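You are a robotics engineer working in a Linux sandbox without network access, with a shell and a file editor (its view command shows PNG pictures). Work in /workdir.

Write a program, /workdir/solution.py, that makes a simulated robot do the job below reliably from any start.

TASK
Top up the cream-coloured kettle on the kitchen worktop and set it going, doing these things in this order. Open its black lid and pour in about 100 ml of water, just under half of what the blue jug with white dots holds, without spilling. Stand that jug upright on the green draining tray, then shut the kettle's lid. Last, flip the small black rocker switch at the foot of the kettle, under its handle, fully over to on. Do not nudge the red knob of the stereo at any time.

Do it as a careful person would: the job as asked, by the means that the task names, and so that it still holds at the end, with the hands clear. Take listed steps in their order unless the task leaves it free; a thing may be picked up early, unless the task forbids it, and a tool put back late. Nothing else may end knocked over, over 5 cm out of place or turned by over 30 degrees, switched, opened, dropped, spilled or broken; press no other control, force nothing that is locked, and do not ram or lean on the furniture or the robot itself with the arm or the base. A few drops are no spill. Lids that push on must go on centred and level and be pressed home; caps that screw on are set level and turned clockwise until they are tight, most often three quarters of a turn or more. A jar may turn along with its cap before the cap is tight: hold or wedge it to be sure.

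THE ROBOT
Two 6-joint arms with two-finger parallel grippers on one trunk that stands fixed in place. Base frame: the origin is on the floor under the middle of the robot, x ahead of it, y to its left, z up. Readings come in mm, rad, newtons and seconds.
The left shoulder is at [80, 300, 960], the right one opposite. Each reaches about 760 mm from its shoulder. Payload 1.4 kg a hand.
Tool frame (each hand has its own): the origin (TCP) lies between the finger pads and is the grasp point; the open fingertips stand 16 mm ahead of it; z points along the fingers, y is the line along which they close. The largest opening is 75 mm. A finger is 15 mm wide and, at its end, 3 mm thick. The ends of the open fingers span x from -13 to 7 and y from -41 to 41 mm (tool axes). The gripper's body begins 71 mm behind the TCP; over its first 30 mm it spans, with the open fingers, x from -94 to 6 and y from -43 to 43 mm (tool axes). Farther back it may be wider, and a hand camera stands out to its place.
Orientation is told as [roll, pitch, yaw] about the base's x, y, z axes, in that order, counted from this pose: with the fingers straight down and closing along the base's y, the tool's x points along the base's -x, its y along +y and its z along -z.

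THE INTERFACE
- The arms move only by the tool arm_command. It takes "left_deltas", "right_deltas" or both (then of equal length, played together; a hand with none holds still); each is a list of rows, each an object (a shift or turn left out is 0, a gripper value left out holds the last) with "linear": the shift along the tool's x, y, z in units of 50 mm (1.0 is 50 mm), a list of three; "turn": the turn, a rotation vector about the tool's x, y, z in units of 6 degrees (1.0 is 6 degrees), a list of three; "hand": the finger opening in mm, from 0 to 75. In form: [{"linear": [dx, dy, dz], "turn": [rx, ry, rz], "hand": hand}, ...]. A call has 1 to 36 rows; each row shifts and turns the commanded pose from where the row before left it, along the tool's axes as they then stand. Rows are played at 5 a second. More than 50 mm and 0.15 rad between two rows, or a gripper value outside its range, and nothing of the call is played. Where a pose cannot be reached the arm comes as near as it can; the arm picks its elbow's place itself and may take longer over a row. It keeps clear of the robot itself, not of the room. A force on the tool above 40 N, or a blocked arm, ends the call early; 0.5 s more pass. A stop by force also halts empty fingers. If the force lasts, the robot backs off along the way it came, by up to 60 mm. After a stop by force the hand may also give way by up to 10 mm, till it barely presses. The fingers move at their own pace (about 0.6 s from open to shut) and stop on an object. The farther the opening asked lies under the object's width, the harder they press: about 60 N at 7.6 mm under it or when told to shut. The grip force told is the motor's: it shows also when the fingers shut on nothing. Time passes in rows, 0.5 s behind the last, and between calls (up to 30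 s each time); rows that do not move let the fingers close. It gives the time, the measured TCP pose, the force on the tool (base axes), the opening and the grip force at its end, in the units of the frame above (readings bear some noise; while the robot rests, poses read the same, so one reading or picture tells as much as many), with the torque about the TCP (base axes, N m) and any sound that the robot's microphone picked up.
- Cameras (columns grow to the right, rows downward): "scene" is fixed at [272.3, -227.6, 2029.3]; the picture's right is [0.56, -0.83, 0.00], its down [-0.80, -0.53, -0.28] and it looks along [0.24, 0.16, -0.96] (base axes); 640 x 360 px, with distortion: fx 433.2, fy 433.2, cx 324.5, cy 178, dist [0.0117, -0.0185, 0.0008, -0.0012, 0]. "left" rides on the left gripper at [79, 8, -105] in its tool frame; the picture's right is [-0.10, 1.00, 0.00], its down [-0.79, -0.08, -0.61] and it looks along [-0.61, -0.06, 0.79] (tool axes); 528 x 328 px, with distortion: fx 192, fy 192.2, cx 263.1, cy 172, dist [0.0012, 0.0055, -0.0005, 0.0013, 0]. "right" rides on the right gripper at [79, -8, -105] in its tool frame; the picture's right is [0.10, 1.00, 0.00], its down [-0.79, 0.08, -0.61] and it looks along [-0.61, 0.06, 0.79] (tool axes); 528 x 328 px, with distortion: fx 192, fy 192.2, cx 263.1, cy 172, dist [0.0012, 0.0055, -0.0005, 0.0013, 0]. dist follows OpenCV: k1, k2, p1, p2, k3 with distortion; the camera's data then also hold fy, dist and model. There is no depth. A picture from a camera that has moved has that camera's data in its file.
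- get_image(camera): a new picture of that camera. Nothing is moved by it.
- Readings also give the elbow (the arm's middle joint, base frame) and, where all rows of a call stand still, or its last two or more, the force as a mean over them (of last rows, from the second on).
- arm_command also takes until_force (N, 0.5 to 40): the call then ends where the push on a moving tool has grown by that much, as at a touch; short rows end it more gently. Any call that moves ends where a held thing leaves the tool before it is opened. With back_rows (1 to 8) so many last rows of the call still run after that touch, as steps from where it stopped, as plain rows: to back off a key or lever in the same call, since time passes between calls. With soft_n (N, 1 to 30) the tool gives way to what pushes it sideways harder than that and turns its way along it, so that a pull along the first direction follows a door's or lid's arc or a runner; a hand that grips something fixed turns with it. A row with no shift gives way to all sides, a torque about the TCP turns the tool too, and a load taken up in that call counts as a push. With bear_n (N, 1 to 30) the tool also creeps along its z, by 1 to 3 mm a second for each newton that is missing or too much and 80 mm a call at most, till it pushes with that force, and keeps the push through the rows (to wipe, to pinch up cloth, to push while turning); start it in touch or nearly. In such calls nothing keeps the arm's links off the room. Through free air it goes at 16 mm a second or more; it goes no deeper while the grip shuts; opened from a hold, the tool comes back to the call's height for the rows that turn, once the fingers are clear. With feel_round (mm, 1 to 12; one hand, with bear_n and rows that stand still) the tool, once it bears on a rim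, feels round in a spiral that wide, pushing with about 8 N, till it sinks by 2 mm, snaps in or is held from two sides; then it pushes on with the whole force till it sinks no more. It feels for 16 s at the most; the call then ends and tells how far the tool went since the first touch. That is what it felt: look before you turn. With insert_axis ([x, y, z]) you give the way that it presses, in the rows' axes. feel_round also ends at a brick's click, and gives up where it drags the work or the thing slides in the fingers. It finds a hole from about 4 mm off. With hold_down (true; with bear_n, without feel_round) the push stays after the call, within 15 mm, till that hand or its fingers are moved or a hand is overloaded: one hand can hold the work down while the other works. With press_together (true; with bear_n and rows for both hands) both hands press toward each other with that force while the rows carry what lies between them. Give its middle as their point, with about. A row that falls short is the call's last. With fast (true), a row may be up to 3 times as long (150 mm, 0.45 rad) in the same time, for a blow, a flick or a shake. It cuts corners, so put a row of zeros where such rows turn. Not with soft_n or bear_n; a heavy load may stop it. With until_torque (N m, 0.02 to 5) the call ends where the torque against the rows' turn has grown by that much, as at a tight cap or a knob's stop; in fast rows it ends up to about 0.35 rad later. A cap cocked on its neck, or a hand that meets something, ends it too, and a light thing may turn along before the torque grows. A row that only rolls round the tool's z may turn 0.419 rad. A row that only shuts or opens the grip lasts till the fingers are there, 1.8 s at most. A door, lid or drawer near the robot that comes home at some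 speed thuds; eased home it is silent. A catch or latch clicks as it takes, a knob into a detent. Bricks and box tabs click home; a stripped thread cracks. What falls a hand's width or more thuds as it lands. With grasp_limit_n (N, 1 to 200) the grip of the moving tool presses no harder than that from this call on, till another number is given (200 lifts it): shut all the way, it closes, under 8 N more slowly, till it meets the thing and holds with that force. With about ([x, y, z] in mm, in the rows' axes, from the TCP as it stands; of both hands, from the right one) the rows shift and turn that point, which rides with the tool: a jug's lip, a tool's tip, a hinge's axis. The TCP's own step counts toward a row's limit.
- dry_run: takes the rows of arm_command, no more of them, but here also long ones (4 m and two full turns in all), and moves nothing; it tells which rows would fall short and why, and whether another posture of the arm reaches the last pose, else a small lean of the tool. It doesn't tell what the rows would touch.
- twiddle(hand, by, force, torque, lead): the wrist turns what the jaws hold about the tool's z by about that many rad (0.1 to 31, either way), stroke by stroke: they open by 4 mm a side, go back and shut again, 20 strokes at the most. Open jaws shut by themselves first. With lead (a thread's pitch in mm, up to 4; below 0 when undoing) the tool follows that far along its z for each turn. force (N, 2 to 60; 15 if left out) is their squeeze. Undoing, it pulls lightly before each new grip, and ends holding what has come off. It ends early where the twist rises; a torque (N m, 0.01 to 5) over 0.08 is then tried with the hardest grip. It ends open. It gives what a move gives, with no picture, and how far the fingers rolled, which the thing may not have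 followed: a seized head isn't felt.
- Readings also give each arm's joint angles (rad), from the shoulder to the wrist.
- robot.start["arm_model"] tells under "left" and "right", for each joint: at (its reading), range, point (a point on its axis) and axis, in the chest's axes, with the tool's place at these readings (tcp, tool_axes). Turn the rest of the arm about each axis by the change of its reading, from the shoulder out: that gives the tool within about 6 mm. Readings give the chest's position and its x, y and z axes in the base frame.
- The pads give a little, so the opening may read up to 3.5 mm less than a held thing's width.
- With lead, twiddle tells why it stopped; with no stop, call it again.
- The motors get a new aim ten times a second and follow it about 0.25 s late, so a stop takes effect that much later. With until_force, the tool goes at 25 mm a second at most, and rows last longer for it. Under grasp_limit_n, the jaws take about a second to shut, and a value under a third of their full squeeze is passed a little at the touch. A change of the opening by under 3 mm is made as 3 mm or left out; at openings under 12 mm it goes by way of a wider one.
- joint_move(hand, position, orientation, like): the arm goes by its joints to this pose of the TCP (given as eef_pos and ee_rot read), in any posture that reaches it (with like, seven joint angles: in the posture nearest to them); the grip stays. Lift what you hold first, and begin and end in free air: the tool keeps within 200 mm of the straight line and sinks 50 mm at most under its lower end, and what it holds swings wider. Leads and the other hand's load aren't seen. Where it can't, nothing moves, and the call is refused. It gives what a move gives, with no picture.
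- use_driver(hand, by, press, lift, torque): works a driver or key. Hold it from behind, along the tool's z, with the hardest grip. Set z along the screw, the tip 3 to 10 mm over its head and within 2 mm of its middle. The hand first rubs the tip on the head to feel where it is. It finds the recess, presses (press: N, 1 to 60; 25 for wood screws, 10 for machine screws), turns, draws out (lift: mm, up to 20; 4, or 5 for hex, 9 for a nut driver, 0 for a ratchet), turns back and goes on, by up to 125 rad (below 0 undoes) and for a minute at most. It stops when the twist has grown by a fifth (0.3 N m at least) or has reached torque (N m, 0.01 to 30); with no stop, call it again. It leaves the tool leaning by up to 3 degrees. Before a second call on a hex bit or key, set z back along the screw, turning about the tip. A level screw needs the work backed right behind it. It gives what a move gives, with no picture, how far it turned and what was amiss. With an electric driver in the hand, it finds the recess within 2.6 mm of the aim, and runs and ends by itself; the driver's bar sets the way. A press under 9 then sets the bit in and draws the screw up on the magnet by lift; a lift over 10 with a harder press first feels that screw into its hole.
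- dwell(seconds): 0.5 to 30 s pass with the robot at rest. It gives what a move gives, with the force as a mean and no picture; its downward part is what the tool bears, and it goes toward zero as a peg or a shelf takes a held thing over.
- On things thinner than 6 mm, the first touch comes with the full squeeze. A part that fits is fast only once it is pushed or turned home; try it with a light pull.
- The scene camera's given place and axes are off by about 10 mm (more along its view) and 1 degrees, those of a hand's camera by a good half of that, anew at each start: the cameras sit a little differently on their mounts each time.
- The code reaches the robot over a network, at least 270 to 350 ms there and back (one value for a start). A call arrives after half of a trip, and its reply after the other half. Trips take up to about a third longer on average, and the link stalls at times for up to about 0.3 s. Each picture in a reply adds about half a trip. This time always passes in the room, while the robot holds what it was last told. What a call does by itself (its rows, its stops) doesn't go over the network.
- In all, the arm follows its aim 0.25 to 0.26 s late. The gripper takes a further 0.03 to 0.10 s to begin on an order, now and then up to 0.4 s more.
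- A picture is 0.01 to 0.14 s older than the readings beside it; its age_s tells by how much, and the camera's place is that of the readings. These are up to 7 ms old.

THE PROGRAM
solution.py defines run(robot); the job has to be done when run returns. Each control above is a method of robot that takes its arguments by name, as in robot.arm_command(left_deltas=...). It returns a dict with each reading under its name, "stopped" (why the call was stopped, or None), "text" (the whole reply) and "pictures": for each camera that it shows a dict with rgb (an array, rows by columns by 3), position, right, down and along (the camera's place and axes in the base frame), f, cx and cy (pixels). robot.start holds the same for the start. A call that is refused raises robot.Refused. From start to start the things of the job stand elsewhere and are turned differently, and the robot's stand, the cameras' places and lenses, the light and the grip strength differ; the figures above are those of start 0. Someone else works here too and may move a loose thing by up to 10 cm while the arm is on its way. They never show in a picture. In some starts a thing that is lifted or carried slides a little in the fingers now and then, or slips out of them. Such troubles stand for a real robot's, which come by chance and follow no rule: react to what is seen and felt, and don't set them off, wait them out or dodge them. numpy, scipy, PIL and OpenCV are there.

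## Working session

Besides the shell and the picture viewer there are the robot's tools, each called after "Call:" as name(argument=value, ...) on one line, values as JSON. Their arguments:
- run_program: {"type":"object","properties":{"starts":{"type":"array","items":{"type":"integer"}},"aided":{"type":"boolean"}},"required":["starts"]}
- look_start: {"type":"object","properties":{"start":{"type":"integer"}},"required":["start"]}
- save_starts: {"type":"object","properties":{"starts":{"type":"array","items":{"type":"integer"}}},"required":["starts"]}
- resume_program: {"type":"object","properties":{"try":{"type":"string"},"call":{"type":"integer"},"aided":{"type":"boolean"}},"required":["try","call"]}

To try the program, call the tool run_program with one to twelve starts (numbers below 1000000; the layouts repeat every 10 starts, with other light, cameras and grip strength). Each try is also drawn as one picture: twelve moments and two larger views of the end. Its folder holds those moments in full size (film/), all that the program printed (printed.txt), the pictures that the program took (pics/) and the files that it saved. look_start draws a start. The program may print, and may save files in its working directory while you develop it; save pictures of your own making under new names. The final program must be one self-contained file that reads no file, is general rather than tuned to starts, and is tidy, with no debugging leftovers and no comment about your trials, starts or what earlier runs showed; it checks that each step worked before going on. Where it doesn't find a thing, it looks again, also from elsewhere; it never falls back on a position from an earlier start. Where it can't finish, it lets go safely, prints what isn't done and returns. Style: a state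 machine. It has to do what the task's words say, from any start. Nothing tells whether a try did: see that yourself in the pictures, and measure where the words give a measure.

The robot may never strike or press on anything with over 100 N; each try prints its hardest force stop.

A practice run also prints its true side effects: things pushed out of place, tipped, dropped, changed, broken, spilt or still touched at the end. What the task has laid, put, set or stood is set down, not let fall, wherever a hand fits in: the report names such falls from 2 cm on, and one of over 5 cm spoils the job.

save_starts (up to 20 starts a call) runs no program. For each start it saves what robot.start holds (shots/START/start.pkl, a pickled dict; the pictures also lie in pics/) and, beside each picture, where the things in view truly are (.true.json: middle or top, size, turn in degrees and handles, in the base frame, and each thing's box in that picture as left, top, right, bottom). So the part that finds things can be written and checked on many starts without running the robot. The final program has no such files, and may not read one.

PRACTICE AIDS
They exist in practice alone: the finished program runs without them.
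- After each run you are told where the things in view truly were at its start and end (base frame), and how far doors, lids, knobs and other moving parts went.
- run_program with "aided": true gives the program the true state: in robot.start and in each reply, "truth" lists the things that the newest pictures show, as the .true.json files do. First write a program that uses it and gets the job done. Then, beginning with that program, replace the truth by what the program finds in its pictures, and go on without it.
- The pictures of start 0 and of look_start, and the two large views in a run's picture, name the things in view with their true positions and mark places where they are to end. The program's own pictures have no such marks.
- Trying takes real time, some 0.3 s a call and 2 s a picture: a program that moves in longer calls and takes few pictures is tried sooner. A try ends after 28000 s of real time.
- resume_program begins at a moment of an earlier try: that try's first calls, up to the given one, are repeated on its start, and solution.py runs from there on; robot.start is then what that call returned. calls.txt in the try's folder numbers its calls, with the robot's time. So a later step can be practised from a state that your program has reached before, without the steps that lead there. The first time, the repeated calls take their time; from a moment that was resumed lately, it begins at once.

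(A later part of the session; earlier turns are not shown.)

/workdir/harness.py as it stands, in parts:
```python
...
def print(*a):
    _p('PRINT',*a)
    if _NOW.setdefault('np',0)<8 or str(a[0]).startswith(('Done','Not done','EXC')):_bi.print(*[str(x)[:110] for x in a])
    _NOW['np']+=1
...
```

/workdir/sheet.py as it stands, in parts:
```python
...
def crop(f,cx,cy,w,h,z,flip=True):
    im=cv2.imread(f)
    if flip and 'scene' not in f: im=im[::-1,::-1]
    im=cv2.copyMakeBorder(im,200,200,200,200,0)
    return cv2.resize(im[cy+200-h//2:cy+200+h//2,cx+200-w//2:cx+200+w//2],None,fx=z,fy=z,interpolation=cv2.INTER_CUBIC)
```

Call:
run_program(starts=[80,81,82,83,84,85,86,87,88,89], aided=false)

```text
start 80: the program ran to its end; ended at 383 s after 178 calls; force stops 0; side effects: none; picture: runs/035_start80/film.png
truly, at the start (base frame, mm): kettle lid middle [611.0, 117.0, 1045.0], turned to -0.0 degrees (shut 0.0, open 82.0); coffee bean jug middle [676.0, -60.0, 875.0], turned 180.0 degrees; kettle middle [610.0, 89.0, 944.0], turned -90.0 degrees; draining tray middle [685.0, -338.0, 842.0], turned -58.0 degrees; kettle switch middle [513.0, 65.0, 868.0], turned to -0.0 degrees (shut 0.0, open 14.0); stereo power knob middle [727.0, 255.0, 1020.0], turned to 0.0 degrees (shut 0.0, open 70.0); honey jar middle [560.0, 380.0, 883.0], turned -120.0 degrees; honey jar lid middle [560.0, 380.0, 936.0], turned -120.0 degrees; far kitchen drawer middle [657.0, -360.0, 725.0], slid to 0.0 (shut 0.0, open 343.0); low crate middle [585.0, 470.0, 915.0], turned -90.0 degrees; kettle base middle [610.0, 120.0, 841.0], turned -90.0 degrees; cream tub middle [610.0, 540.0, 897.0], turned -140.0 degrees; cream tub cap middle [610.0, 540.0,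 957.0], turned -140.0 degrees; near kitchen drawer middle [657.0, 480.0, 725.0], slid to 0.0 (shut 0.0, open 343.0); near cassette flap middle [731.0, 225.0, 911.0], turned to -0.0 degrees (shut 0.0, open 38.0)
truly, at the end (base frame, mm): kettle lid middle [611.0, 117.0, 1045.0], turned to -0.0 degrees (shut 0.0, open 82.0); coffee bean jug middle [684.0, -339.0, 879.0], turned -179.0 degrees; kettle middle [611.0, 89.0, 944.0], turned -90.0 degrees; draining tray middle [685.0, -338.0, 842.0], turned -58.0 degrees; kettle switch middle [515.0, 65.0, 859.0], turned to 14.0 degrees (shut 0.0, open 14.0); stereo power knob middle [727.0, 255.0, 1020.0], turned to 0.0 degrees (shut 0.0, open 70.0); honey jar lid middle [560.0, 380.0, 936.0], turned -120.0 degrees; honey jar middle [560.0, 380.0, 883.0], turned -120.0 degrees; low crate middle [585.0, 470.0, 915.0], turned -90.0 degrees; cream tub cap middle [610.0, 540.0, 957.0], turned -140.0 degrees; cream tub middle [610.0, 540.0, 897.0], turned -140.0 degrees; kettle base middle [610.0, 120.0, 841.0], turned -90.0 degrees; stereo volume knob middle [727.0, 160.0, 1020.0], turned to 0.0 degrees (shut 0.0, open 240.0); near cassette flap middle [731.0, 225.0, 911.0], turned to -0.0 degrees (shut 0.0, open 38.0)
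truly, parts that move: kettle lid turns from 0 (shut) to 82 (open) degrees: -0 at the start, -0 to 82 on the way, -0 at the end; kettle switch turns from 0 (shut) to 14 (open) degrees: -0 at the start, -0 to 14 on the way, 14 at the end; stereo power knob turns from 0 (shut) to 70 (open) degrees: 0 at the start, 0 to 0 on the way, 0 at the end; far kitchen drawer slides from 0 (shut) to 343 (open) mm: 0 at the start, 0 to 0 on the way, 0 at the end; near kitchen drawer slides from 0 (shut) to 343 (open) mm: 0 at the start, 0 to 0 on the way, 0 at the end; near cassette flap turns from 0 (shut) to 38 (open) degrees: -0 at the start, -0 to -0 on the way, -0 at the end; stereo volume knob turns from 0 (shut) to 240 (open) degrees: 0 at the start, 0 to 0 on the way, 0 at the end; stereo tuning knob turns from 0 (shut) to 270 (open) degrees: 0 at the start, 0 to 0 on the way, 0 at the end
Done, with about 93 ml poured.

start 81: the program ran to its end; ended at 375 s after 177 calls; force stops 0; side effects: none; picture: runs/035_start81/film.png
truly, at the start (base frame, mm): kettle lid middle [611.0, 217.0, 1045.0], turned to -0.0 degrees (shut 0.0, open 82.0); coffee bean jug middle [676.0, 40.0, 875.0], turned 180.0 degrees; kettle middle [610.0, 189.0, 944.0], turned -90.0 degrees; draining tray middle [705.0, -217.0, 842.0], turned 106.0 degrees; kettle switch middle [513.0, 165.0, 868.0], turned to -0.0 degrees (shut 0.0, open 14.0); stereo power knob middle [727.0, 355.0, 1020.0], turned to 0.0 degrees (shut 0.0, open 70.0); kettle base middle [610.0, 220.0, 841.0], turned -90.0 degrees; honey jar middle [560.0, 480.0, 883.0], turned -120.0 degrees; honey jar lid middle [560.0, 480.0, 936.0], turned -120.0 degrees; far kitchen drawer middle [657.0,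 -260.0, 725.0], slid to 0.0 (shut 0.0, open 343.0); low crate middle [585.0, 570.0, 915.0], turned -90.0 degrees; near cassette flap middle [731.0, 325.0, 911.0], turned to -0.0 degrees (shut 0.0, open 38.0); middle kitchen drawer middle [657.0, 160.0, 725.0], slid to 0.0 (shut 0.0, open 343.0); far cassette flap middle [731.0, 195.0, 911.0], turned to -0.0 degrees (shut 0.0, open 38.0); stereo volume knob middle [727.0, 260.0, 1020.0], turned to 0.0 degrees (shut 0.0, open 240.0); stereo tuning knob middle [727.0, 165.0, 1020.0], turned to 0.0 degrees (shut 0.0, open 270.0)
truly, at the end (base frame, mm): kettle lid middle [612.0, 217.0, 1045.0], turned to -0.0 degrees (shut 0.0, open 82.0); coffee bean jug middle [691.0, -211.0, 879.0], turned 180.0 degrees; kettle middle [612.0, 189.0, 944.0], turned -91.0 degrees; draining tray middle [705.0, -217.0, 842.0], turned 106.0 degrees; kettle switch middle [516.0, 167.0, 859.0], turned to 14.0 degrees (shut 0.0, open 14.0); stereo power knob middle [727.0, 355.0, 1020.0], turned to 0.0 degrees (shut 0.0, open 70.0); honey jar lid middle [560.0, 480.0, 936.0], turned -120.0 degrees; honey jar middle [560.0, 480.0, 883.0], turned -120.0 degrees; kettle base middle [610.0, 220.0, 841.0], turned -90.0 degrees; low crate middle [585.0, 570.0, 915.0], turned -90.0 degrees; stereo volume knob middle [727.0, 260.0, 1020.0], turned to 0.0 degrees (shut 0.0, open 240.0); cream tub cap middle [610.0, 640.0, 957.0], turned -140.0 degrees; near cassette flap middle [731.0, 325.0, 911.0], turned to -0.0 degrees (shut 0.0, open 38.0); stereo tuning knob middle [727.0, 165.0, 1020.0], turned to 0.0 degrees (shut 0.0, open 270.0); cream tub middle [610.0, 640.0, 897.0], turned -140.0 degrees
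truly, parts that move: kettle lid turns from 0 (shut) to 82 (open) degrees: -0 at the start, -0 to 82 on the way, -0 at the end; kettle switch turns from 0 (shut) to 14 (open) degrees: -0 at the start, -0 to 14 on the way, 14 at the end; stereo power knob turns from 0 (shut) to 70 (open) degrees: 0 at the start, 0 to 0 on the way, 0 at the end; far kitchen drawer slides from 0 (shut) to 343 (open) mm: 0 at the start, 0 to 0 on the way, 0 at the end; near cassette flap turns from 0 (shut) to 38 (open) degrees: -0 at the start, -0 to -0 on the way, -0 at the end; middle kitchen drawer slides from 0 (shut) to 343 (open) mm: 0 at the start, 0 to 0 on the way, 0 at the end; far cassette flap turns from 0 (shut) to 38 (open) degrees: -0 at the start, -0 to -0 on the way, -0 at the end; stereo volume knob turns from 0 (shut) to 240 (open) degrees: 0 at the start, 0 to 0 on the way, 0 at the end
Done, with about 91 ml poured.

start 82: the program ran to its end; ended at 381 s after 181 calls; force stops 0; side effects: none; picture: runs/035_start82/film.png
truly, at the start (base frame, mm): kettle lid middle [611.0, 217.0, 1045.0], turned to -0.0 degrees (shut 0.0, open 82.0); coffee bean jug middle [676.0, 40.0, 875.0], turned 180.0 degrees; kettle middle [610.0, 189.0, 944.0], turned -90.0 degrees; draining tray middle [622.0, -278.0, 842.0], turned -22.0 degrees; kettle switch middle [513.0, 165.0, 868.0], turned to -0.0 degrees (shut 0.0, open 14.0); stereo power knob middle [727.0, 355.0, 1020.0], turned to 0.0 degrees (shut 0.0, open 70.0); kettle base middle [610.0, 220.0, 841.0], turned -90.0 degrees; honey jar middle [560.0, 480.0, 883.0], turned -120.0 degrees; honey jar lid middle [560.0, 480.0, 936.0], turned -120.0 degrees; far kitchen drawer middle [657.0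, -260.0, 725.0], slid to 0.0 (shut 0.0, open 343.0); low crate middle [585.0, 570.0, 915.0], turned -90.0 degrees; middle kitchen drawer middle [657.0, 160.0, 725.0], slid to 0.0 (shut 0.0, open 343.0); near cassette flap middle [731.0, 325.0, 911.0], turned to -0.0 degrees (shut 0.0, open 38.0); far cassette flap middle [731.0, 195.0, 911.0], turned to -0.0 degrees (shut 0.0, open 38.0); stereo volume knob middle [727.0, 260.0, 1020.0], turned to 0.0 degrees (shut 0.0, open 240.0); stereo tuning knob middle [727.0, 165.0, 1020.0], turned to 0.0 degrees (shut 0.0, open 270.0)
truly, at the end (base frame, mm): kettle lid middle [611.0, 216.0, 1045.0], turned to -0.0 degrees (shut 0.0, open 82.0); coffee bean jug middle [599.0, -291.0, 879.0], turned 180.0 degrees; kettle middle [611.0, 188.0, 944.0], turned -90.0 degrees; draining tray middle [622.0, -278.0, 842.0], turned -22.0 degrees; kettle switch middle [515.0, 165.0, 859.0], turned to 14.0 degrees (shut 0.0, open 14.0); stereo power knob middle [727.0, 355.0, 1020.0], turned to 0.0 degrees (shut 0.0, open 70.0); honey jar lid middle [560.0, 480.0, 936.0], turned -120.0 degrees; honey jar middle [560.0, 480.0, 883.0], turned -120.0 degrees; kettle base middle [610.0, 220.0, 841.0], turned -90.0 degrees; low crate middle [585.0, 570.0, 915.0], turned -90.0 degrees; stereo volume knob middle [727.0, 260.0, 1020.0], turned to 0.0 degrees (shut 0.0, open 240.0); cream tub cap middle [610.0, 640.0, 957.0], turned -140.0 degrees; near cassette flap middle [731.0, 325.0, 911.0], turned to -0.0 degrees (shut 0.0, open 38.0); stereo tuning knob middle [727.0, 165.0, 1020.0], turned to 0.0 degrees (shut 0.0, open 270.0); cream tub middle [610.0, 640.0, 897.0], turned -140.0 degrees
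truly, parts that move: kettle lid turns from 0 (shut) to 82 (open) degrees: -0 at the start, -0 to 82 on the way, -0 at the end; kettle switch turns from 0 (shut) to 14 (open) degrees: -0 at the start, -0 to 14 on the way, 14 at the end; stereo power knob turns from 0 (shut) to 70 (open) degrees: 0 at the start, 0 to 0 on the way, 0 at the end; far kitchen drawer slides from 0 (shut) to 343 (open) mm: 0 at the start, 0 to 0 on the way, 0 at the end; middle kitchen drawer slides from 0 (shut) to 343 (open) mm: 0 at the start, 0 to 0 on the way, 0 at the end; near cassette flap turns from 0 (shut) to 38 (open) degrees: -0 at the start, -0 to -0 on the way, -0 at the end; far cassette flap turns from 0 (shut) to 38 (open) degrees: -0 at the start, -0 to -0 on the way, -0 at the end; stereo volume knob turns from 0 (shut) to 240 (open) degrees: 0 at the start, 0 to 0 on the way, 0 at the end
Done, with about 96 ml poured.

start 83: the program ran to its end; ended at 419 s after 195 calls; force stops 0; side effects: none; picture: runs/035_start83/film.png
truly, at the start (base frame, mm): kettle lid middle [611.0, 67.0, 1045.0], turned to -0.0 degrees (shut 0.0, open 82.0); coffee bean jug middle [676.0, -110.0, 875.0], turned 180.0 degrees; kettle middle [610.0, 39.0, 944.0], turned -90.0 degrees; draining tray middle [633.0, -375.0, 842.0], turned -93.0 degrees; kettle switch middle [513.0, 15.0, 868.0], turned to -0.0 degrees (shut 0.0, open 14.0); stereo power knob middle [727.0, 205.0, 1020.0], turned to 0.0 degrees (shut 0.0, open 70.0); honey jar middle [560.0, 330.0, 883.0], turned -120.0 degrees; honey jar lid middle [560.0, 330.0, 936.0], turned -120.0 degrees; low crate middle [585.0, 420.0, 915.0], turned -90.0 degrees; far kitchen drawer middle [657.0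, -410.0, 725.0], slid to 0.0 (shut 0.0, open 343.0); cream tub middle [610.0, 490.0, 897.0], turned -140.0 degrees; cream tub cap middle [610.0, 490.0, 957.0], turned -140.0 degrees; kettle base middle [610.0, 70.0, 841.0], turned -90.0 degrees; near kitchen drawer middle [657.0, 430.0, 725.0], slid to 0.0 (shut 0.0, open 343.0); middle kitchen drawer middle [657.0, 10.0, 725.0], slid to 0.0 (shut 0.0, open 343.0); near cassette flap middle [731.0, 175.0, 911.0], turned to -0.0 degrees (shut 0.0, open 38.0)
truly, at the end (base frame, mm): kettle lid middle [611.0, 66.0, 1045.0], turned to -0.0 degrees (shut 0.0, open 82.0); coffee bean jug middle [626.0, -374.0, 879.0], turned -180.0 degrees; kettle middle [610.0, 38.0, 944.0], turned -90.0 degrees; draining tray middle [633.0, -375.0, 842.0], turned -93.0 degrees; kettle switch middle [515.0, 15.0, 859.0], turned to 14.0 degrees (shut 0.0, open 14.0); stereo power knob middle [727.0, 205.0, 1020.0], turned to 0.0 degrees (shut 0.0, open 70.0); honey jar lid middle [560.0, 330.0, 936.0], turned -120.0 degrees; honey jar middle [560.0, 330.0, 883.0], turned -120.0 degrees; low crate middle [585.0, 420.0, 915.0], turned -90.0 degrees; cream tub cap middle [610.0, 490.0, 957.0], turned -140.0 degrees; cream tub middle [610.0, 490.0, 897.0], turned -140.0 degrees; kettle base middle [610.0, 70.0, 841.0], turned -90.0 degrees
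truly, parts that move: kettle lid turns from 0 (shut) to 82 (open) degrees: -0 at the start, -0 to 82 on the way, -0 at the end; kettle switch turns from 0 (shut) to 14 (open) degrees: -0 at the start, -0 to 14 on the way, 14 at the end; stereo power knob turns from 0 (shut) to 70 (open) degrees: 0 at the start, 0 to 0 on the way, 0 at the end; far kitchen drawer slides from 0 (shut) to 343 (open) mm: 0 at the start, 0 to 0 on the way, 0 at the end; near kitchen drawer slides from 0 (shut) to 343 (open) mm: 0 at the start, 0 to 0 on the way, 0 at the end; middle kitchen drawer slides from 0 (shut) to 343 (open) mm: 0 at the start, 0 to 0 on the way, 0 at the end; near cassette flap turns from 0 (shut) to 38 (open) degrees: -0 at the start, -0 to -0 on the way, -0 at the end; stereo volume knob turns from 0 (shut) to 240 (open) degrees: 0 at the start, 0 to 0 on the way, 0 at the end
In free_handle: the jug's handle is not free.
Done, with about 96 ml poured.

start 84: the program ran to its end; ended at 400 s after 180 calls; force stops 0; side effects: none; picture: runs/035_start84/film.png
truly, at the start (base frame, mm): kettle lid middle [611.0, 167.0, 1045.0], turned to -0.0 degrees (shut 0.0, open 82.0); coffee bean jug middle [676.0, -10.0, 875.0], turned 180.0 degrees; kettle middle [610.0, 139.0, 944.0], turned -90.0 degrees; draining tray middle [641.0, -310.0, 842.0], turned 142.0 degrees; kettle switch middle [513.0, 115.0, 868.0], turned to -0.0 degrees (shut 0.0, open 14.0); stereo power knob middle [727.0, 305.0, 1020.0], turned to 0.0 degrees (shut 0.0, open 70.0); honey jar middle [560.0, 430.0, 883.0], turned -120.0 degrees; honey jar lid middle [560.0, 430.0, 936.0], turned -120.0 degrees; far kitchen drawer middle [657.0, -310.0, 725.0], slid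 to 0.0 (shut 0.0, open 343.0); kettle base middle [610.0, 170.0, 841.0], turned -90.0 degrees; low crate middle [585.0, 520.0, 915.0], turned -90.0 degrees; cream tub middle [610.0, 590.0, 897.0], turned -140.0 degrees; near cassette flap middle [731.0, 275.0, 911.0], turned to -0.0 degrees (shut 0.0, open 38.0); cream tub cap middle [610.0, 590.0, 957.0], turned -140.0 degrees; middle kitchen drawer middle [657.0, 110.0, 725.0], slid to 0.0 (shut 0.0, open 343.0); near kitchen drawer middle [657.0, 530.0, 725.0], slid to 0.0 (shut 0.0, open 343.0)
truly, at the end (base frame, mm): kettle lid middle [611.0, 167.0, 1045.0], turned to -0.0 degrees (shut 0.0, open 82.0); coffee bean jug middle [632.0, -310.0, 879.0], turned 180.0 degrees; kettle middle [611.0, 139.0, 944.0], turned -91.0 degrees; draining tray middle [641.0, -310.0, 842.0], turned 142.0 degrees; kettle switch middle [515.0, 116.0, 859.0], turned to 14.0 degrees (shut 0.0, open 14.0); stereo power knob middle [727.0, 305.0, 1020.0], turned to 0.0 degrees (shut 0.0, open 70.0); honey jar lid middle [560.0, 430.0, 936.0], turned -120.0 degrees; honey jar middle [560.0, 430.0, 883.0], turned -120.0 degrees; low crate middle [585.0, 520.0, 915.0], turned -90.0 degrees; cream tub cap middle [610.0, 590.0, 957.0], turned -140.0 degrees; kettle base middle [610.0, 170.0, 841.0], turned -90.0 degrees; cream tub middle [610.0, 590.0, 897.0], turned -140.0 degrees; stereo volume knob middle [727.0, 210.0, 1020.0], turned to 0.0 degrees (shut 0.0, open 240.0); near cassette flap middle [731.0, 275.0, 911.0], turned to -0.0 degrees (shut 0.0, open 38.0)
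truly, parts that move: kettle lid turns from 0 (shut) to 82 (open) degrees: -0 at the start, -0 to 82 on the way, -0 at the end; kettle switch turns from 0 (shut) to 14 (open) degrees: -0 at the start, -0 to 14 on the way, 14 at the end; stereo power knob turns from 0 (shut) to 70 (open) degrees: 0 at the start, 0 to 0 on the way, 0 at the end; far kitchen drawer slides from 0 (shut) to 343 (open) mm: 0 at the start, 0 to 0 on the way, 0 at the end; near cassette flap turns from 0 (shut) to 38 (open) degrees: -0 at the start, -0 to -0 on the way, -0 at the end; middle kitchen drawer slides from 0 (shut) to 343 (open) mm: 0 at the start, 0 to 0 on the way, 0 at the end; near kitchen drawer slides from 0 (shut) to 343 (open) mm: 0 at the start, 0 to 0 on the way, 0 at the end; stereo volume knob turns from 0 (shut) to 240 (open) degrees: 0 at the start, 0 to 0 on the way, 0 at the end
Done, with about 94 ml poured.

start 85: the program ran to its end; ended at 383 s after 179 calls; force stops 0; side effects: none; picture: runs/035_start85/film.png
truly, at the start (base frame, mm): kettle lid middle [611.0, 167.0, 1045.0], turned to -0.0 degrees (shut 0.0, open 82.0); coffee bean jug middle [676.0, -10.0, 875.0], turned 180.0 degrees; kettle middle [610.0, 139.0, 944.0], turned -90.0 degrees; draining tray middle [694.0, -218.0, 842.0], turned 86.0 degrees; kettle switch middle [513.0, 115.0, 868.0], turned to -0.0 degrees (shut 0.0, open 14.0); stereo power knob middle [727.0, 305.0, 1020.0], turned to 0.0 degrees (shut 0.0, open 70.0); honey jar middle [560.0, 430.0, 883.0], turned -120.0 degrees; honey jar lid middle [560.0, 430.0, 936.0], turned -120.0 degrees; far kitchen drawer middle [657.0, -310.0, 725.0], slid to 0.0 (shut 0.0, open 343.0); kettle base middle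 [610.0, 170.0, 841.0], turned -90.0 degrees; low crate middle [585.0, 520.0, 915.0], turned -90.0 degrees; cream tub middle [610.0, 590.0, 897.0], turned -140.0 degrees; near cassette flap middle [731.0, 275.0, 911.0], turned to -0.0 degrees (shut 0.0, open 38.0); middle kitchen drawer middle [657.0, 110.0, 725.0], slid to 0.0 (shut 0.0, open 343.0); near kitchen drawer middle [657.0, 530.0, 725.0], slid to 0.0 (shut 0.0, open 343.0)
truly, at the end (base frame, mm): kettle lid middle [612.0, 166.0, 1045.0], turned to -0.0 degrees (shut 0.0, open 82.0); coffee bean jug middle [673.0, -227.0, 879.0], turned 178.0 degrees; kettle middle [612.0, 138.0, 944.0], turned -90.0 degrees; draining tray middle [694.0, -218.0, 842.0], turned 86.0 degrees; kettle switch middle [516.0, 115.0, 859.0], turned to 14.0 degrees (shut 0.0, open 14.0); stereo power knob middle [727.0, 305.0, 1020.0], turned to 0.0 degrees (shut 0.0, open 70.0); honey jar lid middle [560.0, 430.0, 936.0], turned -120.0 degrees; honey jar middle [560.0, 430.0, 883.0], turned -120.0 degrees; low crate middle [585.0, 520.0, 915.0], turned -90.0 degrees; kettle base middle [610.0, 170.0, 841.0], turned -90.0 degrees; cream tub middle [610.0, 590.0, 897.0], turned -140.0 degrees; stereo volume knob middle [727.0, 210.0, 1020.0], turned to 0.0 degrees (shut 0.0, open 240.0); near cassette flap middle [731.0, 275.0, 911.0], turned to -0.0 degrees (shut 0.0, open 38.0)
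truly, parts that move: kettle lid turns from 0 (shut) to 82 (open) degrees: -0 at the start, -0 to 82 on the way, -0 at the end; kettle switch turns from 0 (shut) to 14 (open) degrees: -0 at the start, -0 to 14 on the way, 14 at the end; stereo power knob turns from 0 (shut) to 70 (open) degrees: 0 at the start, 0 to 0 on the way, 0 at the end; far kitchen drawer slides from 0 (shut) to 343 (open) mm: 0 at the start, 0 to 0 on the way, 0 at the end; near cassette flap turns from 0 (shut) to 38 (open) degrees: -0 at the start, -0 to -0 on the way, -0 at the end; middle kitchen drawer slides from 0 (shut) to 343 (open) mm: 0 at the start, 0 to 0 on the way, 0 at the end; near kitchen drawer slides from 0 (shut) to 343 (open) mm: 0 at the start, 0 to 0 on the way, 0 at the end; stereo volume knob turns from 0 (shut) to 240 (open) degrees: 0 at the start, 0 to 0 on the way, 0 at the end
Done, with about 101 ml poured.

start 86: the program ran to its end; ended at 403 s after 181 calls; force stops 0; side effects: none; picture: runs/035_start86/film.png
truly, at the start (base frame, mm): kettle lid middle [611.0, 117.0, 1045.0], turned to -0.0 degrees (shut 0.0, open 82.0); coffee bean jug middle [716.0, -99.0, 875.0], turned -150.0 degrees; kettle middle [610.0, 89.0, 944.0], turned -90.0 degrees; draining tray middle [708.0, -321.0, 842.0], turned 93.0 degrees; kettle switch middle [513.0, 65.0, 868.0], turned to -0.0 degrees (shut 0.0, open 14.0); stereo power knob middle [727.0, 255.0, 1020.0], turned to 0.0 degrees (shut 0.0, open 70.0); honey jar middle [560.0, 380.0, 883.0], turned -120.0 degrees; honey jar lid middle [560.0, 380.0, 936.0], turned -120.0 degrees; far kitchen drawer middle [657.0, -360.0, 725.0], slid to 0.0 (shut 0.0, open 343.0); low crate middle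 [585.0, 470.0, 915.0], turned -90.0 degrees; kettle base middle [610.0, 120.0, 841.0], turned -90.0 degrees; cream tub middle [610.0, 540.0, 897.0], turned -140.0 degrees; cream tub cap middle [610.0, 540.0, 957.0], turned -140.0 degrees; near kitchen drawer middle [657.0, 480.0, 725.0], slid to 0.0 (shut 0.0, open 343.0); near cassette flap middle [731.0, 225.0, 911.0], turned to -0.0 degrees (shut 0.0, open 38.0)
truly, at the end (base frame, mm): kettle lid middle [615.0, 116.0, 1045.0], turned to -0.0 degrees (shut 0.0, open 82.0); coffee bean jug middle [688.0, -329.0, 879.0], turned 178.0 degrees; kettle middle [613.0, 88.0, 944.0], turned -94.0 degrees; draining tray middle [708.0, -321.0, 842.0], turned 93.0 degrees; kettle switch middle [516.0, 71.0, 859.0], turned to 14.0 degrees (shut 0.0, open 14.0); stereo power knob middle [727.0, 255.0, 1020.0], turned to 0.0 degrees (shut 0.0, open 70.0); honey jar lid middle [560.0, 380.0, 936.0], turned -120.0 degrees; honey jar middle [560.0, 380.0, 883.0], turned -120.0 degrees; low crate middle [585.0, 470.0, 915.0], turned -90.0 degrees; cream tub cap middle [610.0, 540.0, 957.0], turned -140.0 degrees; cream tub middle [610.0, 540.0, 897.0], turned -140.0 degrees; kettle base middle [610.0, 120.0, 841.0], turned -90.0 degrees; stereo volume knob middle [727.0, 160.0, 1020.0], turned to 0.0 degrees (shut 0.0, open 240.0); near cassette flap middle [731.0, 225.0, 911.0], turned to -0.0 degrees (shut 0.0, open 38.0)
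truly, parts that move: kettle lid turns from 0 (shut) to 82 (open) degrees: -0 at the start, -0 to 82 on the way, -0 at the end; kettle switch turns from 0 (shut) to 14 (open) degrees: -0 at the start, -0 to 14 on the way, 14 at the end; stereo power knob turns from 0 (shut) to 70 (open) degrees: 0 at the start, 0 to 0 on the way, 0 at the end; far kitchen drawer slides from 0 (shut) to 343 (open) mm: 0 at the start, 0 to 0 on the way, 0 at the end; near kitchen drawer slides from 0 (shut) to 343 (open) mm: 0 at the start, 0 to 0 on the way, 0 at the end; near cassette flap turns from 0 (shut) to 38 (open) degrees: -0 at the start, -0 to -0 on the way, -0 at the end; stereo volume knob turns from 0 (shut) to 240 (open) degrees: 0 at the start, 0 to 0 on the way, 0 at the end; stereo tuning knob turns from 0 (shut) to 270 (open) degrees: 0 at the start, 0 to 0 on the way, 0 at the end
Done, with about 93 ml poured.

start 87: the program ran to its end; ended at 665 s after 301 calls; force stops 0; side effects: none; picture: runs/035_start87/film.png
truly, at the start (base frame, mm): kettle lid middle [661.0, 117.0, 1045.0], turned to -0.0 degrees (shut 0.0, open 82.0); coffee bean jug middle [726.0, -60.0, 875.0], turned 180.0 degrees; kettle middle [660.0, 89.0, 944.0], turned -90.0 degrees; draining tray middle [694.0, -266.0, 842.0], turned -83.0 degrees; kettle switch middle [563.0, 65.0, 868.0], turned to -0.0 degrees (shut 0.0, open 14.0); stereo power knob middle [777.0, 255.0, 1020.0], turned to 0.0 degrees (shut 0.0, open 70.0); honey jar middle [610.0, 380.0, 883.0], turned -120.0 degrees; honey jar lid middle [610.0, 380.0, 936.0], turned -120.0 degrees; low crate middle [635.0, 470.0, 915.0], turned -90.0 degrees; kettle base middle [660.0, 120.0, 841.0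], turned -90.0 degrees; cream tub middle [660.0, 540.0, 897.0], turned -140.0 degrees; far kitchen drawer middle [707.0, -360.0, 725.0], slid to 0.0 (shut 0.0, open 343.0); near kitchen drawer middle [707.0, 480.0, 725.0], slid to 0.0 (shut 0.0, open 343.0); near cassette flap middle [781.0, 225.0, 911.0], turned to -0.0 degrees (shut 0.0, open 38.0); middle kitchen drawer middle [707.0, 60.0, 725.0], slid to 0.0 (shut 0.0, open 343.0); stereo volume knob middle [777.0, 160.0, 1020.0], turned to 0.0 degrees (shut 0.0, open 240.0)
truly, at the end (base frame, mm): kettle lid middle [663.0, 115.0, 1045.0], turned to -0.0 degrees (shut 0.0, open 82.0); coffee bean jug middle [685.0, -267.0, 879.0], turned -180.0 degrees; kettle middle [663.0, 87.0, 944.0], turned -89.0 degrees; draining tray middle [694.0, -266.0, 842.0], turned -82.0 degrees; kettle switch middle [568.0, 62.0, 859.0], turned to 14.0 degrees (shut 0.0, open 14.0); stereo power knob middle [777.0, 255.0, 1020.0], turned to 0.0 degrees (shut 0.0, open 70.0); honey jar lid middle [610.0, 380.0, 936.0], turned -120.0 degrees; honey jar middle [610.0, 380.0, 883.0], turned -120.0 degrees; low crate middle [635.0, 470.0, 915.0], turned -90.0 degrees; cream tub cap middle [660.0, 540.0, 957.0], turned -140.0 degrees; cream tub middle [660.0, 540.0, 897.0], turned -140.0 degrees; kettle base middle [660.0, 120.0, 841.0], turned -90.0 degrees
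truly, parts that move: kettle lid turns from 0 (shut) to 82 (open) degrees: -0 at the start, -0 to 82 on the way, -0 at the end; kettle switch turns from 0 (shut) to 14 (open) degrees: -0 at the start, -0 to 14 on the way, 14 at the end; stereo power knob turns from 0 (shut) to 70 (open) degrees: 0 at the start, 0 to 0 on the way, 0 at the end; far kitchen drawer slides from 0 (shut) to 343 (open) mm: 0 at the start, 0 to 0 on the way, 0 at the end; near kitchen drawer slides from 0 (shut) to 343 (open) mm: 0 at the start, 0 to 0 on the way, 0 at the end; near cassette flap turns from 0 (shut) to 38 (open) degrees: -0 at the start, -0 to -0 on the way, -0 at the end; middle kitchen drawer slides from 0 (shut) to 343 (open) mm: 0 at the start, 0 to 0 on the way, 0 at the end; stereo volume knob turns from 0 (shut) to 240 (open) degrees: 0 at the start, 0 to 0 on the way, 0 at the end
In free_handle: the jug's handle is not free.
In pour: the jug has slid in the fingers.
In fetch_jug: the right arm was stopped: stopped in row 13 (right hand): the held thing left the tool; the commanded pose is now the measured one.
While clearing out: the jug has left the fingers.
Done, with about 98 ml poured.

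start 88: the program ran to its end; ended at 394 s after 180 calls; force stops 0; side effects: none; picture: runs/035_start88/film.png
truly, at the start (base frame, mm): kettle lid middle [611.0, 217.0, 1045.0], turned to -0.0 degrees (shut 0.0, open 82.0); coffee bean jug middle [676.0, 40.0, 875.0], turned 180.0 degrees; kettle middle [610.0, 189.0, 944.0], turned -90.0 degrees; draining tray middle [656.0, -185.0, 842.0], turned -97.0 degrees; kettle switch middle [513.0, 165.0, 868.0], turned to -0.0 degrees (shut 0.0, open 14.0); stereo power knob middle [727.0, 355.0, 1020.0], turned to 0.0 degrees (shut 0.0, open 70.0); kettle base middle [610.0, 220.0, 841.0], turned -90.0 degrees; honey jar middle [560.0, 480.0, 883.0], turned -120.0 degrees; honey jar lid middle [560.0, 480.0, 936.0], turned -120.0 degrees; far kitchen drawer middle [657.0, -260.0, 725.0], slid to 0.0 (shut 0.0, open 343.0); low crate middle [585.0, 570.0, 915.0], turned -90.0 degrees; near cassette flap middle [731.0, 325.0, 911.0], turned to -0.0 degrees (shut 0.0, open 38.0); middle kitchen drawer middle [657.0, 160.0, 725.0], slid to 0.0 (shut 0.0, open 343.0); far cassette flap middle [731.0, 195.0, 911.0], turned to -0.0 degrees (shut 0.0, open 38.0); stereo volume knob middle [727.0, 260.0, 1020.0], turned to 0.0 degrees (shut 0.0, open 240.0); stereo tuning knob middle [727.0, 165.0, 1020.0], turned to 0.0 degrees (shut 0.0, open 270.0)
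truly, at the end (base frame, mm): kettle lid middle [613.0, 218.0, 1045.0], turned to -0.0 degrees (shut 0.0, open 82.0); coffee bean jug middle [639.0, -184.0, 879.0], turned 179.0 degrees; kettle middle [612.0, 190.0, 944.0], turned -91.0 degrees; draining tray middle [656.0, -185.0, 842.0], turned -97.0 degrees; kettle switch middle [516.0, 167.0, 859.0], turned to 14.0 degrees (shut 0.0, open 14.0); stereo power knob middle [727.0, 355.0, 1020.0], turned to 0.0 degrees (shut 0.0, open 70.0); honey jar lid middle [560.0, 480.0, 936.0], turned -120.0 degrees; honey jar middle [560.0, 480.0, 883.0], turned -120.0 degrees; kettle base middle [610.0, 220.0, 841.0], turned -90.0 degrees; low crate middle [585.0, 570.0, 915.0], turned -90.0 degrees; stereo volume knob middle [727.0, 260.0, 1020.0], turned to 0.0 degrees (shut 0.0, open 240.0); cream tub cap middle [610.0, 640.0, 957.0], turned -140.0 degrees; near cassette flap middle [731.0, 325.0, 911.0], turned to -0.0 degrees (shut 0.0, open 38.0); stereo tuning knob middle [727.0, 165.0, 1020.0], turned to 0.0 degrees (shut 0.0, open 270.0); cream tub middle [610.0, 640.0, 897.0], turned -140.0 degrees
truly, parts that move: kettle lid turns from 0 (shut) to 82 (open) degrees: -0 at the start, -0 to 82 on the way, -0 at the end; kettle switch turns from 0 (shut) to 14 (open) degrees: -0 at the start, -0 to 14 on the way, 14 at the end; stereo power knob turns from 0 (shut) to 70 (open) degrees: 0 at the start, 0 to 0 on the way, 0 at the end; far kitchen drawer slides from 0 (shut) to 343 (open) mm: 0 at the start, 0 to 0 on the way, 0 at the end; near cassette flap turns from 0 (shut) to 38 (open) degrees: -0 at the start, -0 to -0 on the way, -0 at the end; middle kitchen drawer slides from 0 (shut) to 343 (open)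 mm: 0 at the start, 0 to 0 on the way, 0 at the end; far cassette flap turns from 0 (shut) to 38 (open) degrees: -0 at the start, -0 to -0 on the way, -0 at the end; stereo volume knob turns from 0 (shut) to 240 (open) degrees: 0 at the start, 0 to 0 on the way, 0 at the end
Done, with about 96 ml poured.

start 89: the program ran to its end; ended at 432 s after 198 calls; force stops 0; side effects: none; picture: runs/035_start89/film.png
truly, at the start (base frame, mm): kettle lid middle [611.0, 167.0, 1045.0], turned to -0.0 degrees (shut 0.0, open 82.0); coffee bean jug middle [676.0, -10.0, 875.0], turned 180.0 degrees; kettle middle [610.0, 139.0, 944.0], turned -90.0 degrees; draining tray middle [680.0, -297.0, 842.0], turned -37.0 degrees; kettle switch middle [513.0, 115.0, 868.0], turned to -0.0 degrees (shut 0.0, open 14.0); stereo power knob middle [727.0, 305.0, 1020.0], turned to 0.0 degrees (shut 0.0, open 70.0); honey jar middle [560.0, 430.0, 883.0], turned -120.0 degrees; honey jar lid middle [560.0, 430.0, 936.0], turned -120.0 degrees; far kitchen drawer middle [657.0, -310.0, 725.0], slid to 0.0 (shut 0.0, open 343.0); kettle base middle [610.0, 170.0, 841.0], turned -90.0 degrees; low crate middle [585.0, 520.0, 915.0], turned -90.0 degrees; cream tub middle [610.0, 590.0, 897.0], turned -140.0 degrees; cream tub cap middle [610.0, 590.0, 957.0], turned -140.0 degrees; near cassette flap middle [731.0, 275.0, 911.0], turned to -0.0 degrees (shut 0.0, open 38.0); middle kitchen drawer middle [657.0, 110.0, 725.0], slid to 0.0 (shut 0.0, open 343.0); near kitchen drawer middle [657.0, 530.0, 725.0], slid to 0.0 (shut 0.0, open 343.0)
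truly, at the end (base frame, mm): kettle lid middle [611.0, 167.0, 1045.0], turned to -0.0 degrees (shut 0.0, open 82.0); coffee bean jug middle [659.0, -305.0, 879.0], turned 180.0 degrees; kettle middle [611.0, 139.0, 944.0], turned -90.0 degrees; draining tray middle [680.0, -297.0, 842.0], turned -37.0 degrees; kettle switch middle [515.0, 116.0, 859.0], turned to 14.0 degrees (shut 0.0, open 14.0); stereo power knob middle [727.0, 305.0, 1020.0], turned to 0.0 degrees (shut 0.0, open 70.0); honey jar lid middle [560.0, 430.0, 936.0], turned -120.0 degrees; honey jar middle [560.0, 430.0, 883.0], turned -120.0 degrees; low crate middle [585.0, 520.0, 915.0], turned -90.0 degrees; cream tub cap middle [610.0, 590.0, 957.0], turned -140.0 degrees; kettle base middle [610.0, 170.0, 841.0], turned -90.0 degrees; cream tub middle [610.0, 590.0, 897.0], turned -140.0 degrees; stereo volume knob middle [727.0, 210.0, 1020.0], turned to 0.0 degrees (shut 0.0, open 240.0); near cassette flap middle [731.0, 275.0, 911.0], turned to -0.0 degrees (shut 0.0, open 38.0)
truly, parts that move: kettle lid turns from 0 (shut) to 82 (open) degrees: -0 at the start, -0 to 82 on the way, -0 at the end; kettle switch turns from 0 (shut) to 14 (open) degrees: -0 at the start, -0 to 14 on the way, 14 at the end; stereo power knob turns from 0 (shut) to 70 (open) degrees: 0 at the start, 0 to 0 on the way, 0 at the end; far kitchen drawer slides from 0 (shut) to 343 (open) mm: 0 at the start, 0 to 0 on the way, 0 at the end; near cassette flap turns from 0 (shut) to 38 (open) degrees: -0 at the start, -0 to -0 on the way, -0 at the end; middle kitchen drawer slides from 0 (shut) to 343 (open) mm: 0 at the start, 0 to 0 on the way, 0 at the end; near kitchen drawer slides from 0 (shut) to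 343 (open) mm: 0 at the start, 0 to 0 on the way, 0 at the end; stereo volume knob turns from 0 (shut) to 240 (open) degrees: 0 at the start, 0 to 0 on the way, 0 at the end
In free_handle: the right arm was stopped: stopped in row 9 (right hand): the held thing left the tool; the commanded pose is now the measured one.
Done, with about 98 ml poured.
```

```bash
cd /workdir && md5sum solution.py final_v6.py && wc -l solution.py && ls runs | tail -14 && ls runs/035_start87 && grep -nE "open\(|pickle|truth|imwrite|np\.load|np\.save" solution.py | head; for s in 80 81 82 83 84 85 86 87 88 89; do echo "== $s"; cat runs/035_start$s/printed.txt | tail -12; done
```

```text
27abb0df2cc9b54446aebd0111a5c368  solution.py
27abb0df2cc9b54446aebd0111a5c368  final_v6.py
1398 solution.py
033_start75
033_start76
033_start79
034_start68
035_start80
035_start81
035_start82
035_start83
035_start84
035_start85
035_start86
035_start87
035_start88
035_start89
calls.txt
film
film.png
pics
printed.txt
solution.py
== 80
Done, with about 93 ml poured.
== 81
Done, with about 91 ml poured.
== 82
Done, with about 96 ml poured.
== 83
In free_handle: the jug's handle is not free.
Done, with about 96 ml poured.
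== 84
Done, with about 94 ml poured.
== 85
Done, with about 101 ml poured.
== 86
Done, with about 93 ml poured.
== 87
In free_handle: the jug's handle is not free.
In pour: the jug has slid in the fingers.
In fetch_jug: the right arm was stopped: stopped in row 13 (right hand): the held thing left the tool; the commanded pose is now the measured one.
While clearing out: the jug has left the fingers.
Done, with about 98 ml poured.
== 88
Done, with about 96 ml poured.
== 89
In free_handle: the right arm was stopped: stopped in row 9 (right hand): the held thing left the tool; the commanded pose is now the measured one.
Done, with about 98 ml poured.
```

View /workdir/runs/035_start87/film.png

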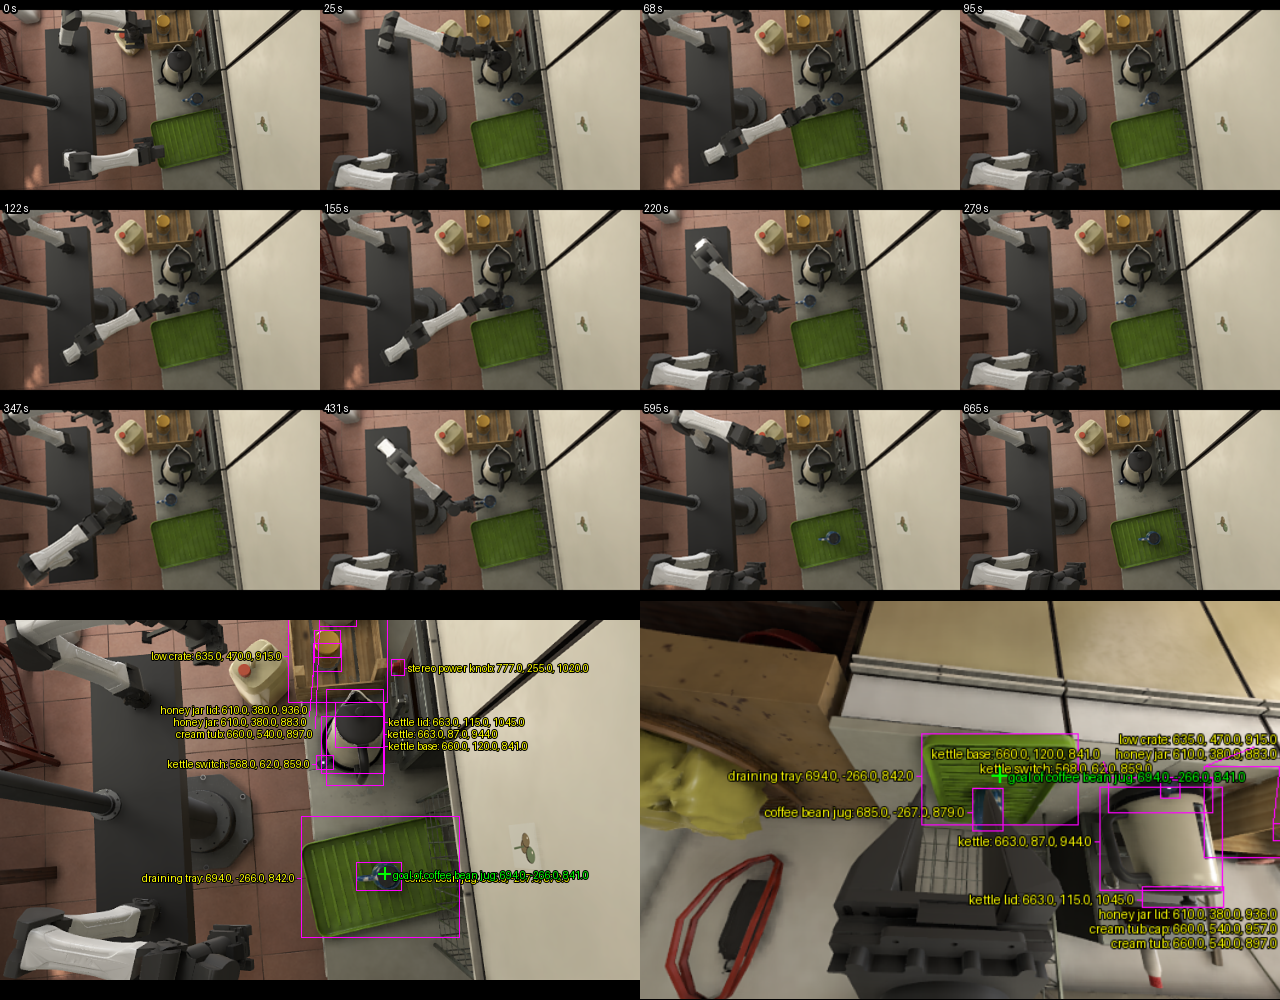

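View /workdir/runs/035_start89/film.png

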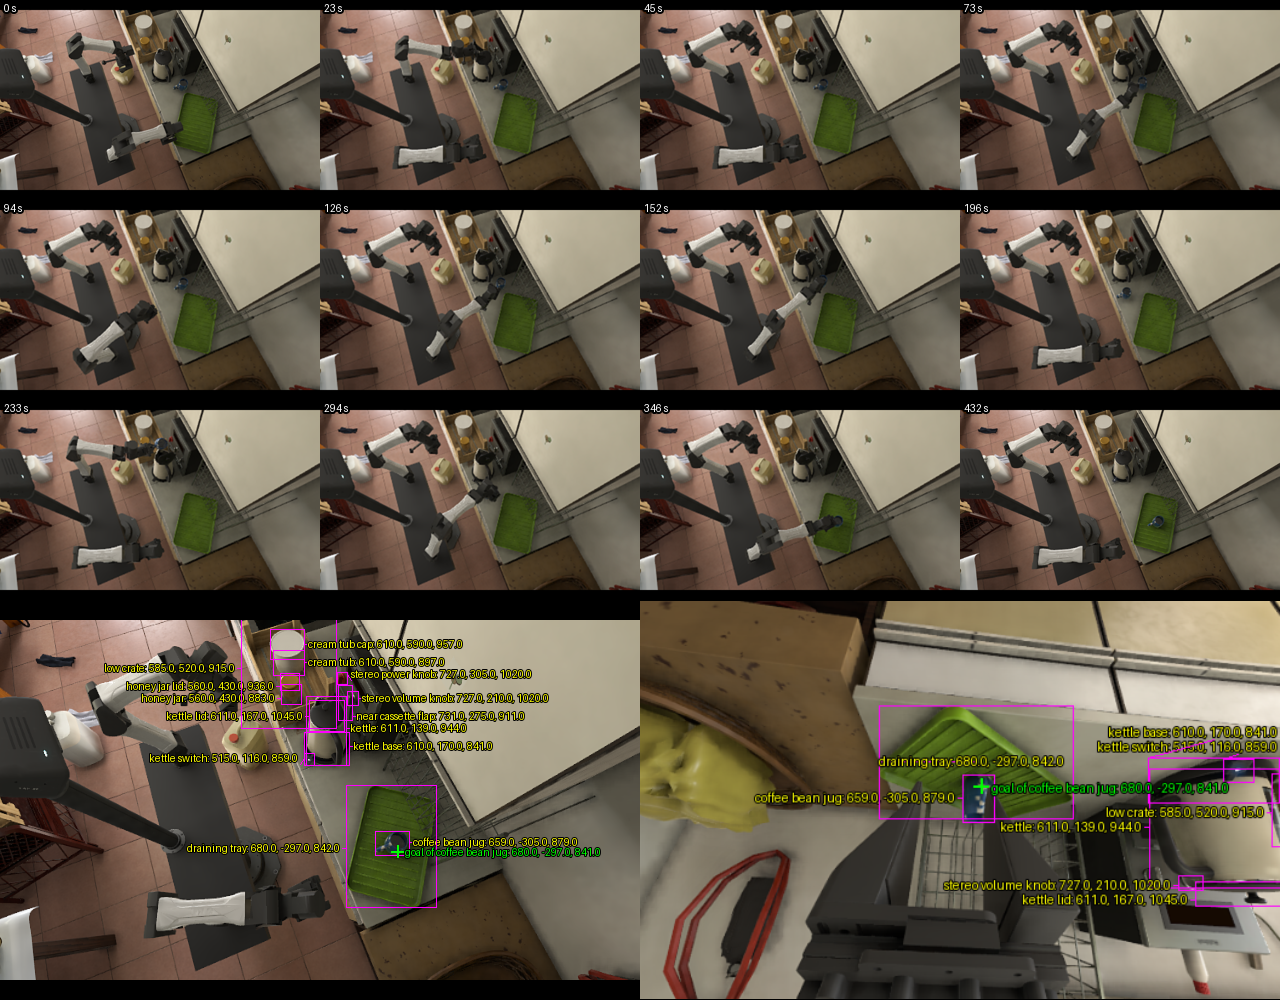

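```bash
cd /workdir && ls runs/035_start87/film && python3 -c "
from PIL import Image
for s in range(80,90):
    im=Image.open(f'runs/035_start{s}/film.png'); print(s, im.size)
"
```

```text
00_0s.png
01_25s.png
02_68s.png
03_95s.png
04_122s.png
05_155s.png
06_220s.png
07_279s.png
08_347s.png
09_431s.png
10_595s.png
11_665s.png
80 (1280, 1000)
81 (1280, 1000)
82 (1280, 1000)
83 (1280, 1000)
84 (1280, 1000)
85 (1280, 1000)
86 (1280, 1000)
87 (1280, 1000)
88 (1280, 1000)
89 (1280, 1000)
```

```bash
cd /workdir && python3 -c "
from PIL import Image, ImageDraw
import glob
W=Image.new('RGB',(5*300,2*400))
for i,s in enumerate(range(80,90)):
    f=sorted(glob.glob(f'runs/035_start{s}/film/*.png'))[-1]
    im=Image.open(f).convert('RGB')
    w,h=im.size
    im=im.crop((int(w*0.38),0,int(w*0.80),h)).resize((300,400),Image.LANCZOS)
    ImageDraw.Draw(im).text((4,4),str(s),fill=(255,255,0))
    W.paste(im,((i%5)*300,(i//5)*400))
W.save('ends_035.png')
"
```

```text
(no output)
```

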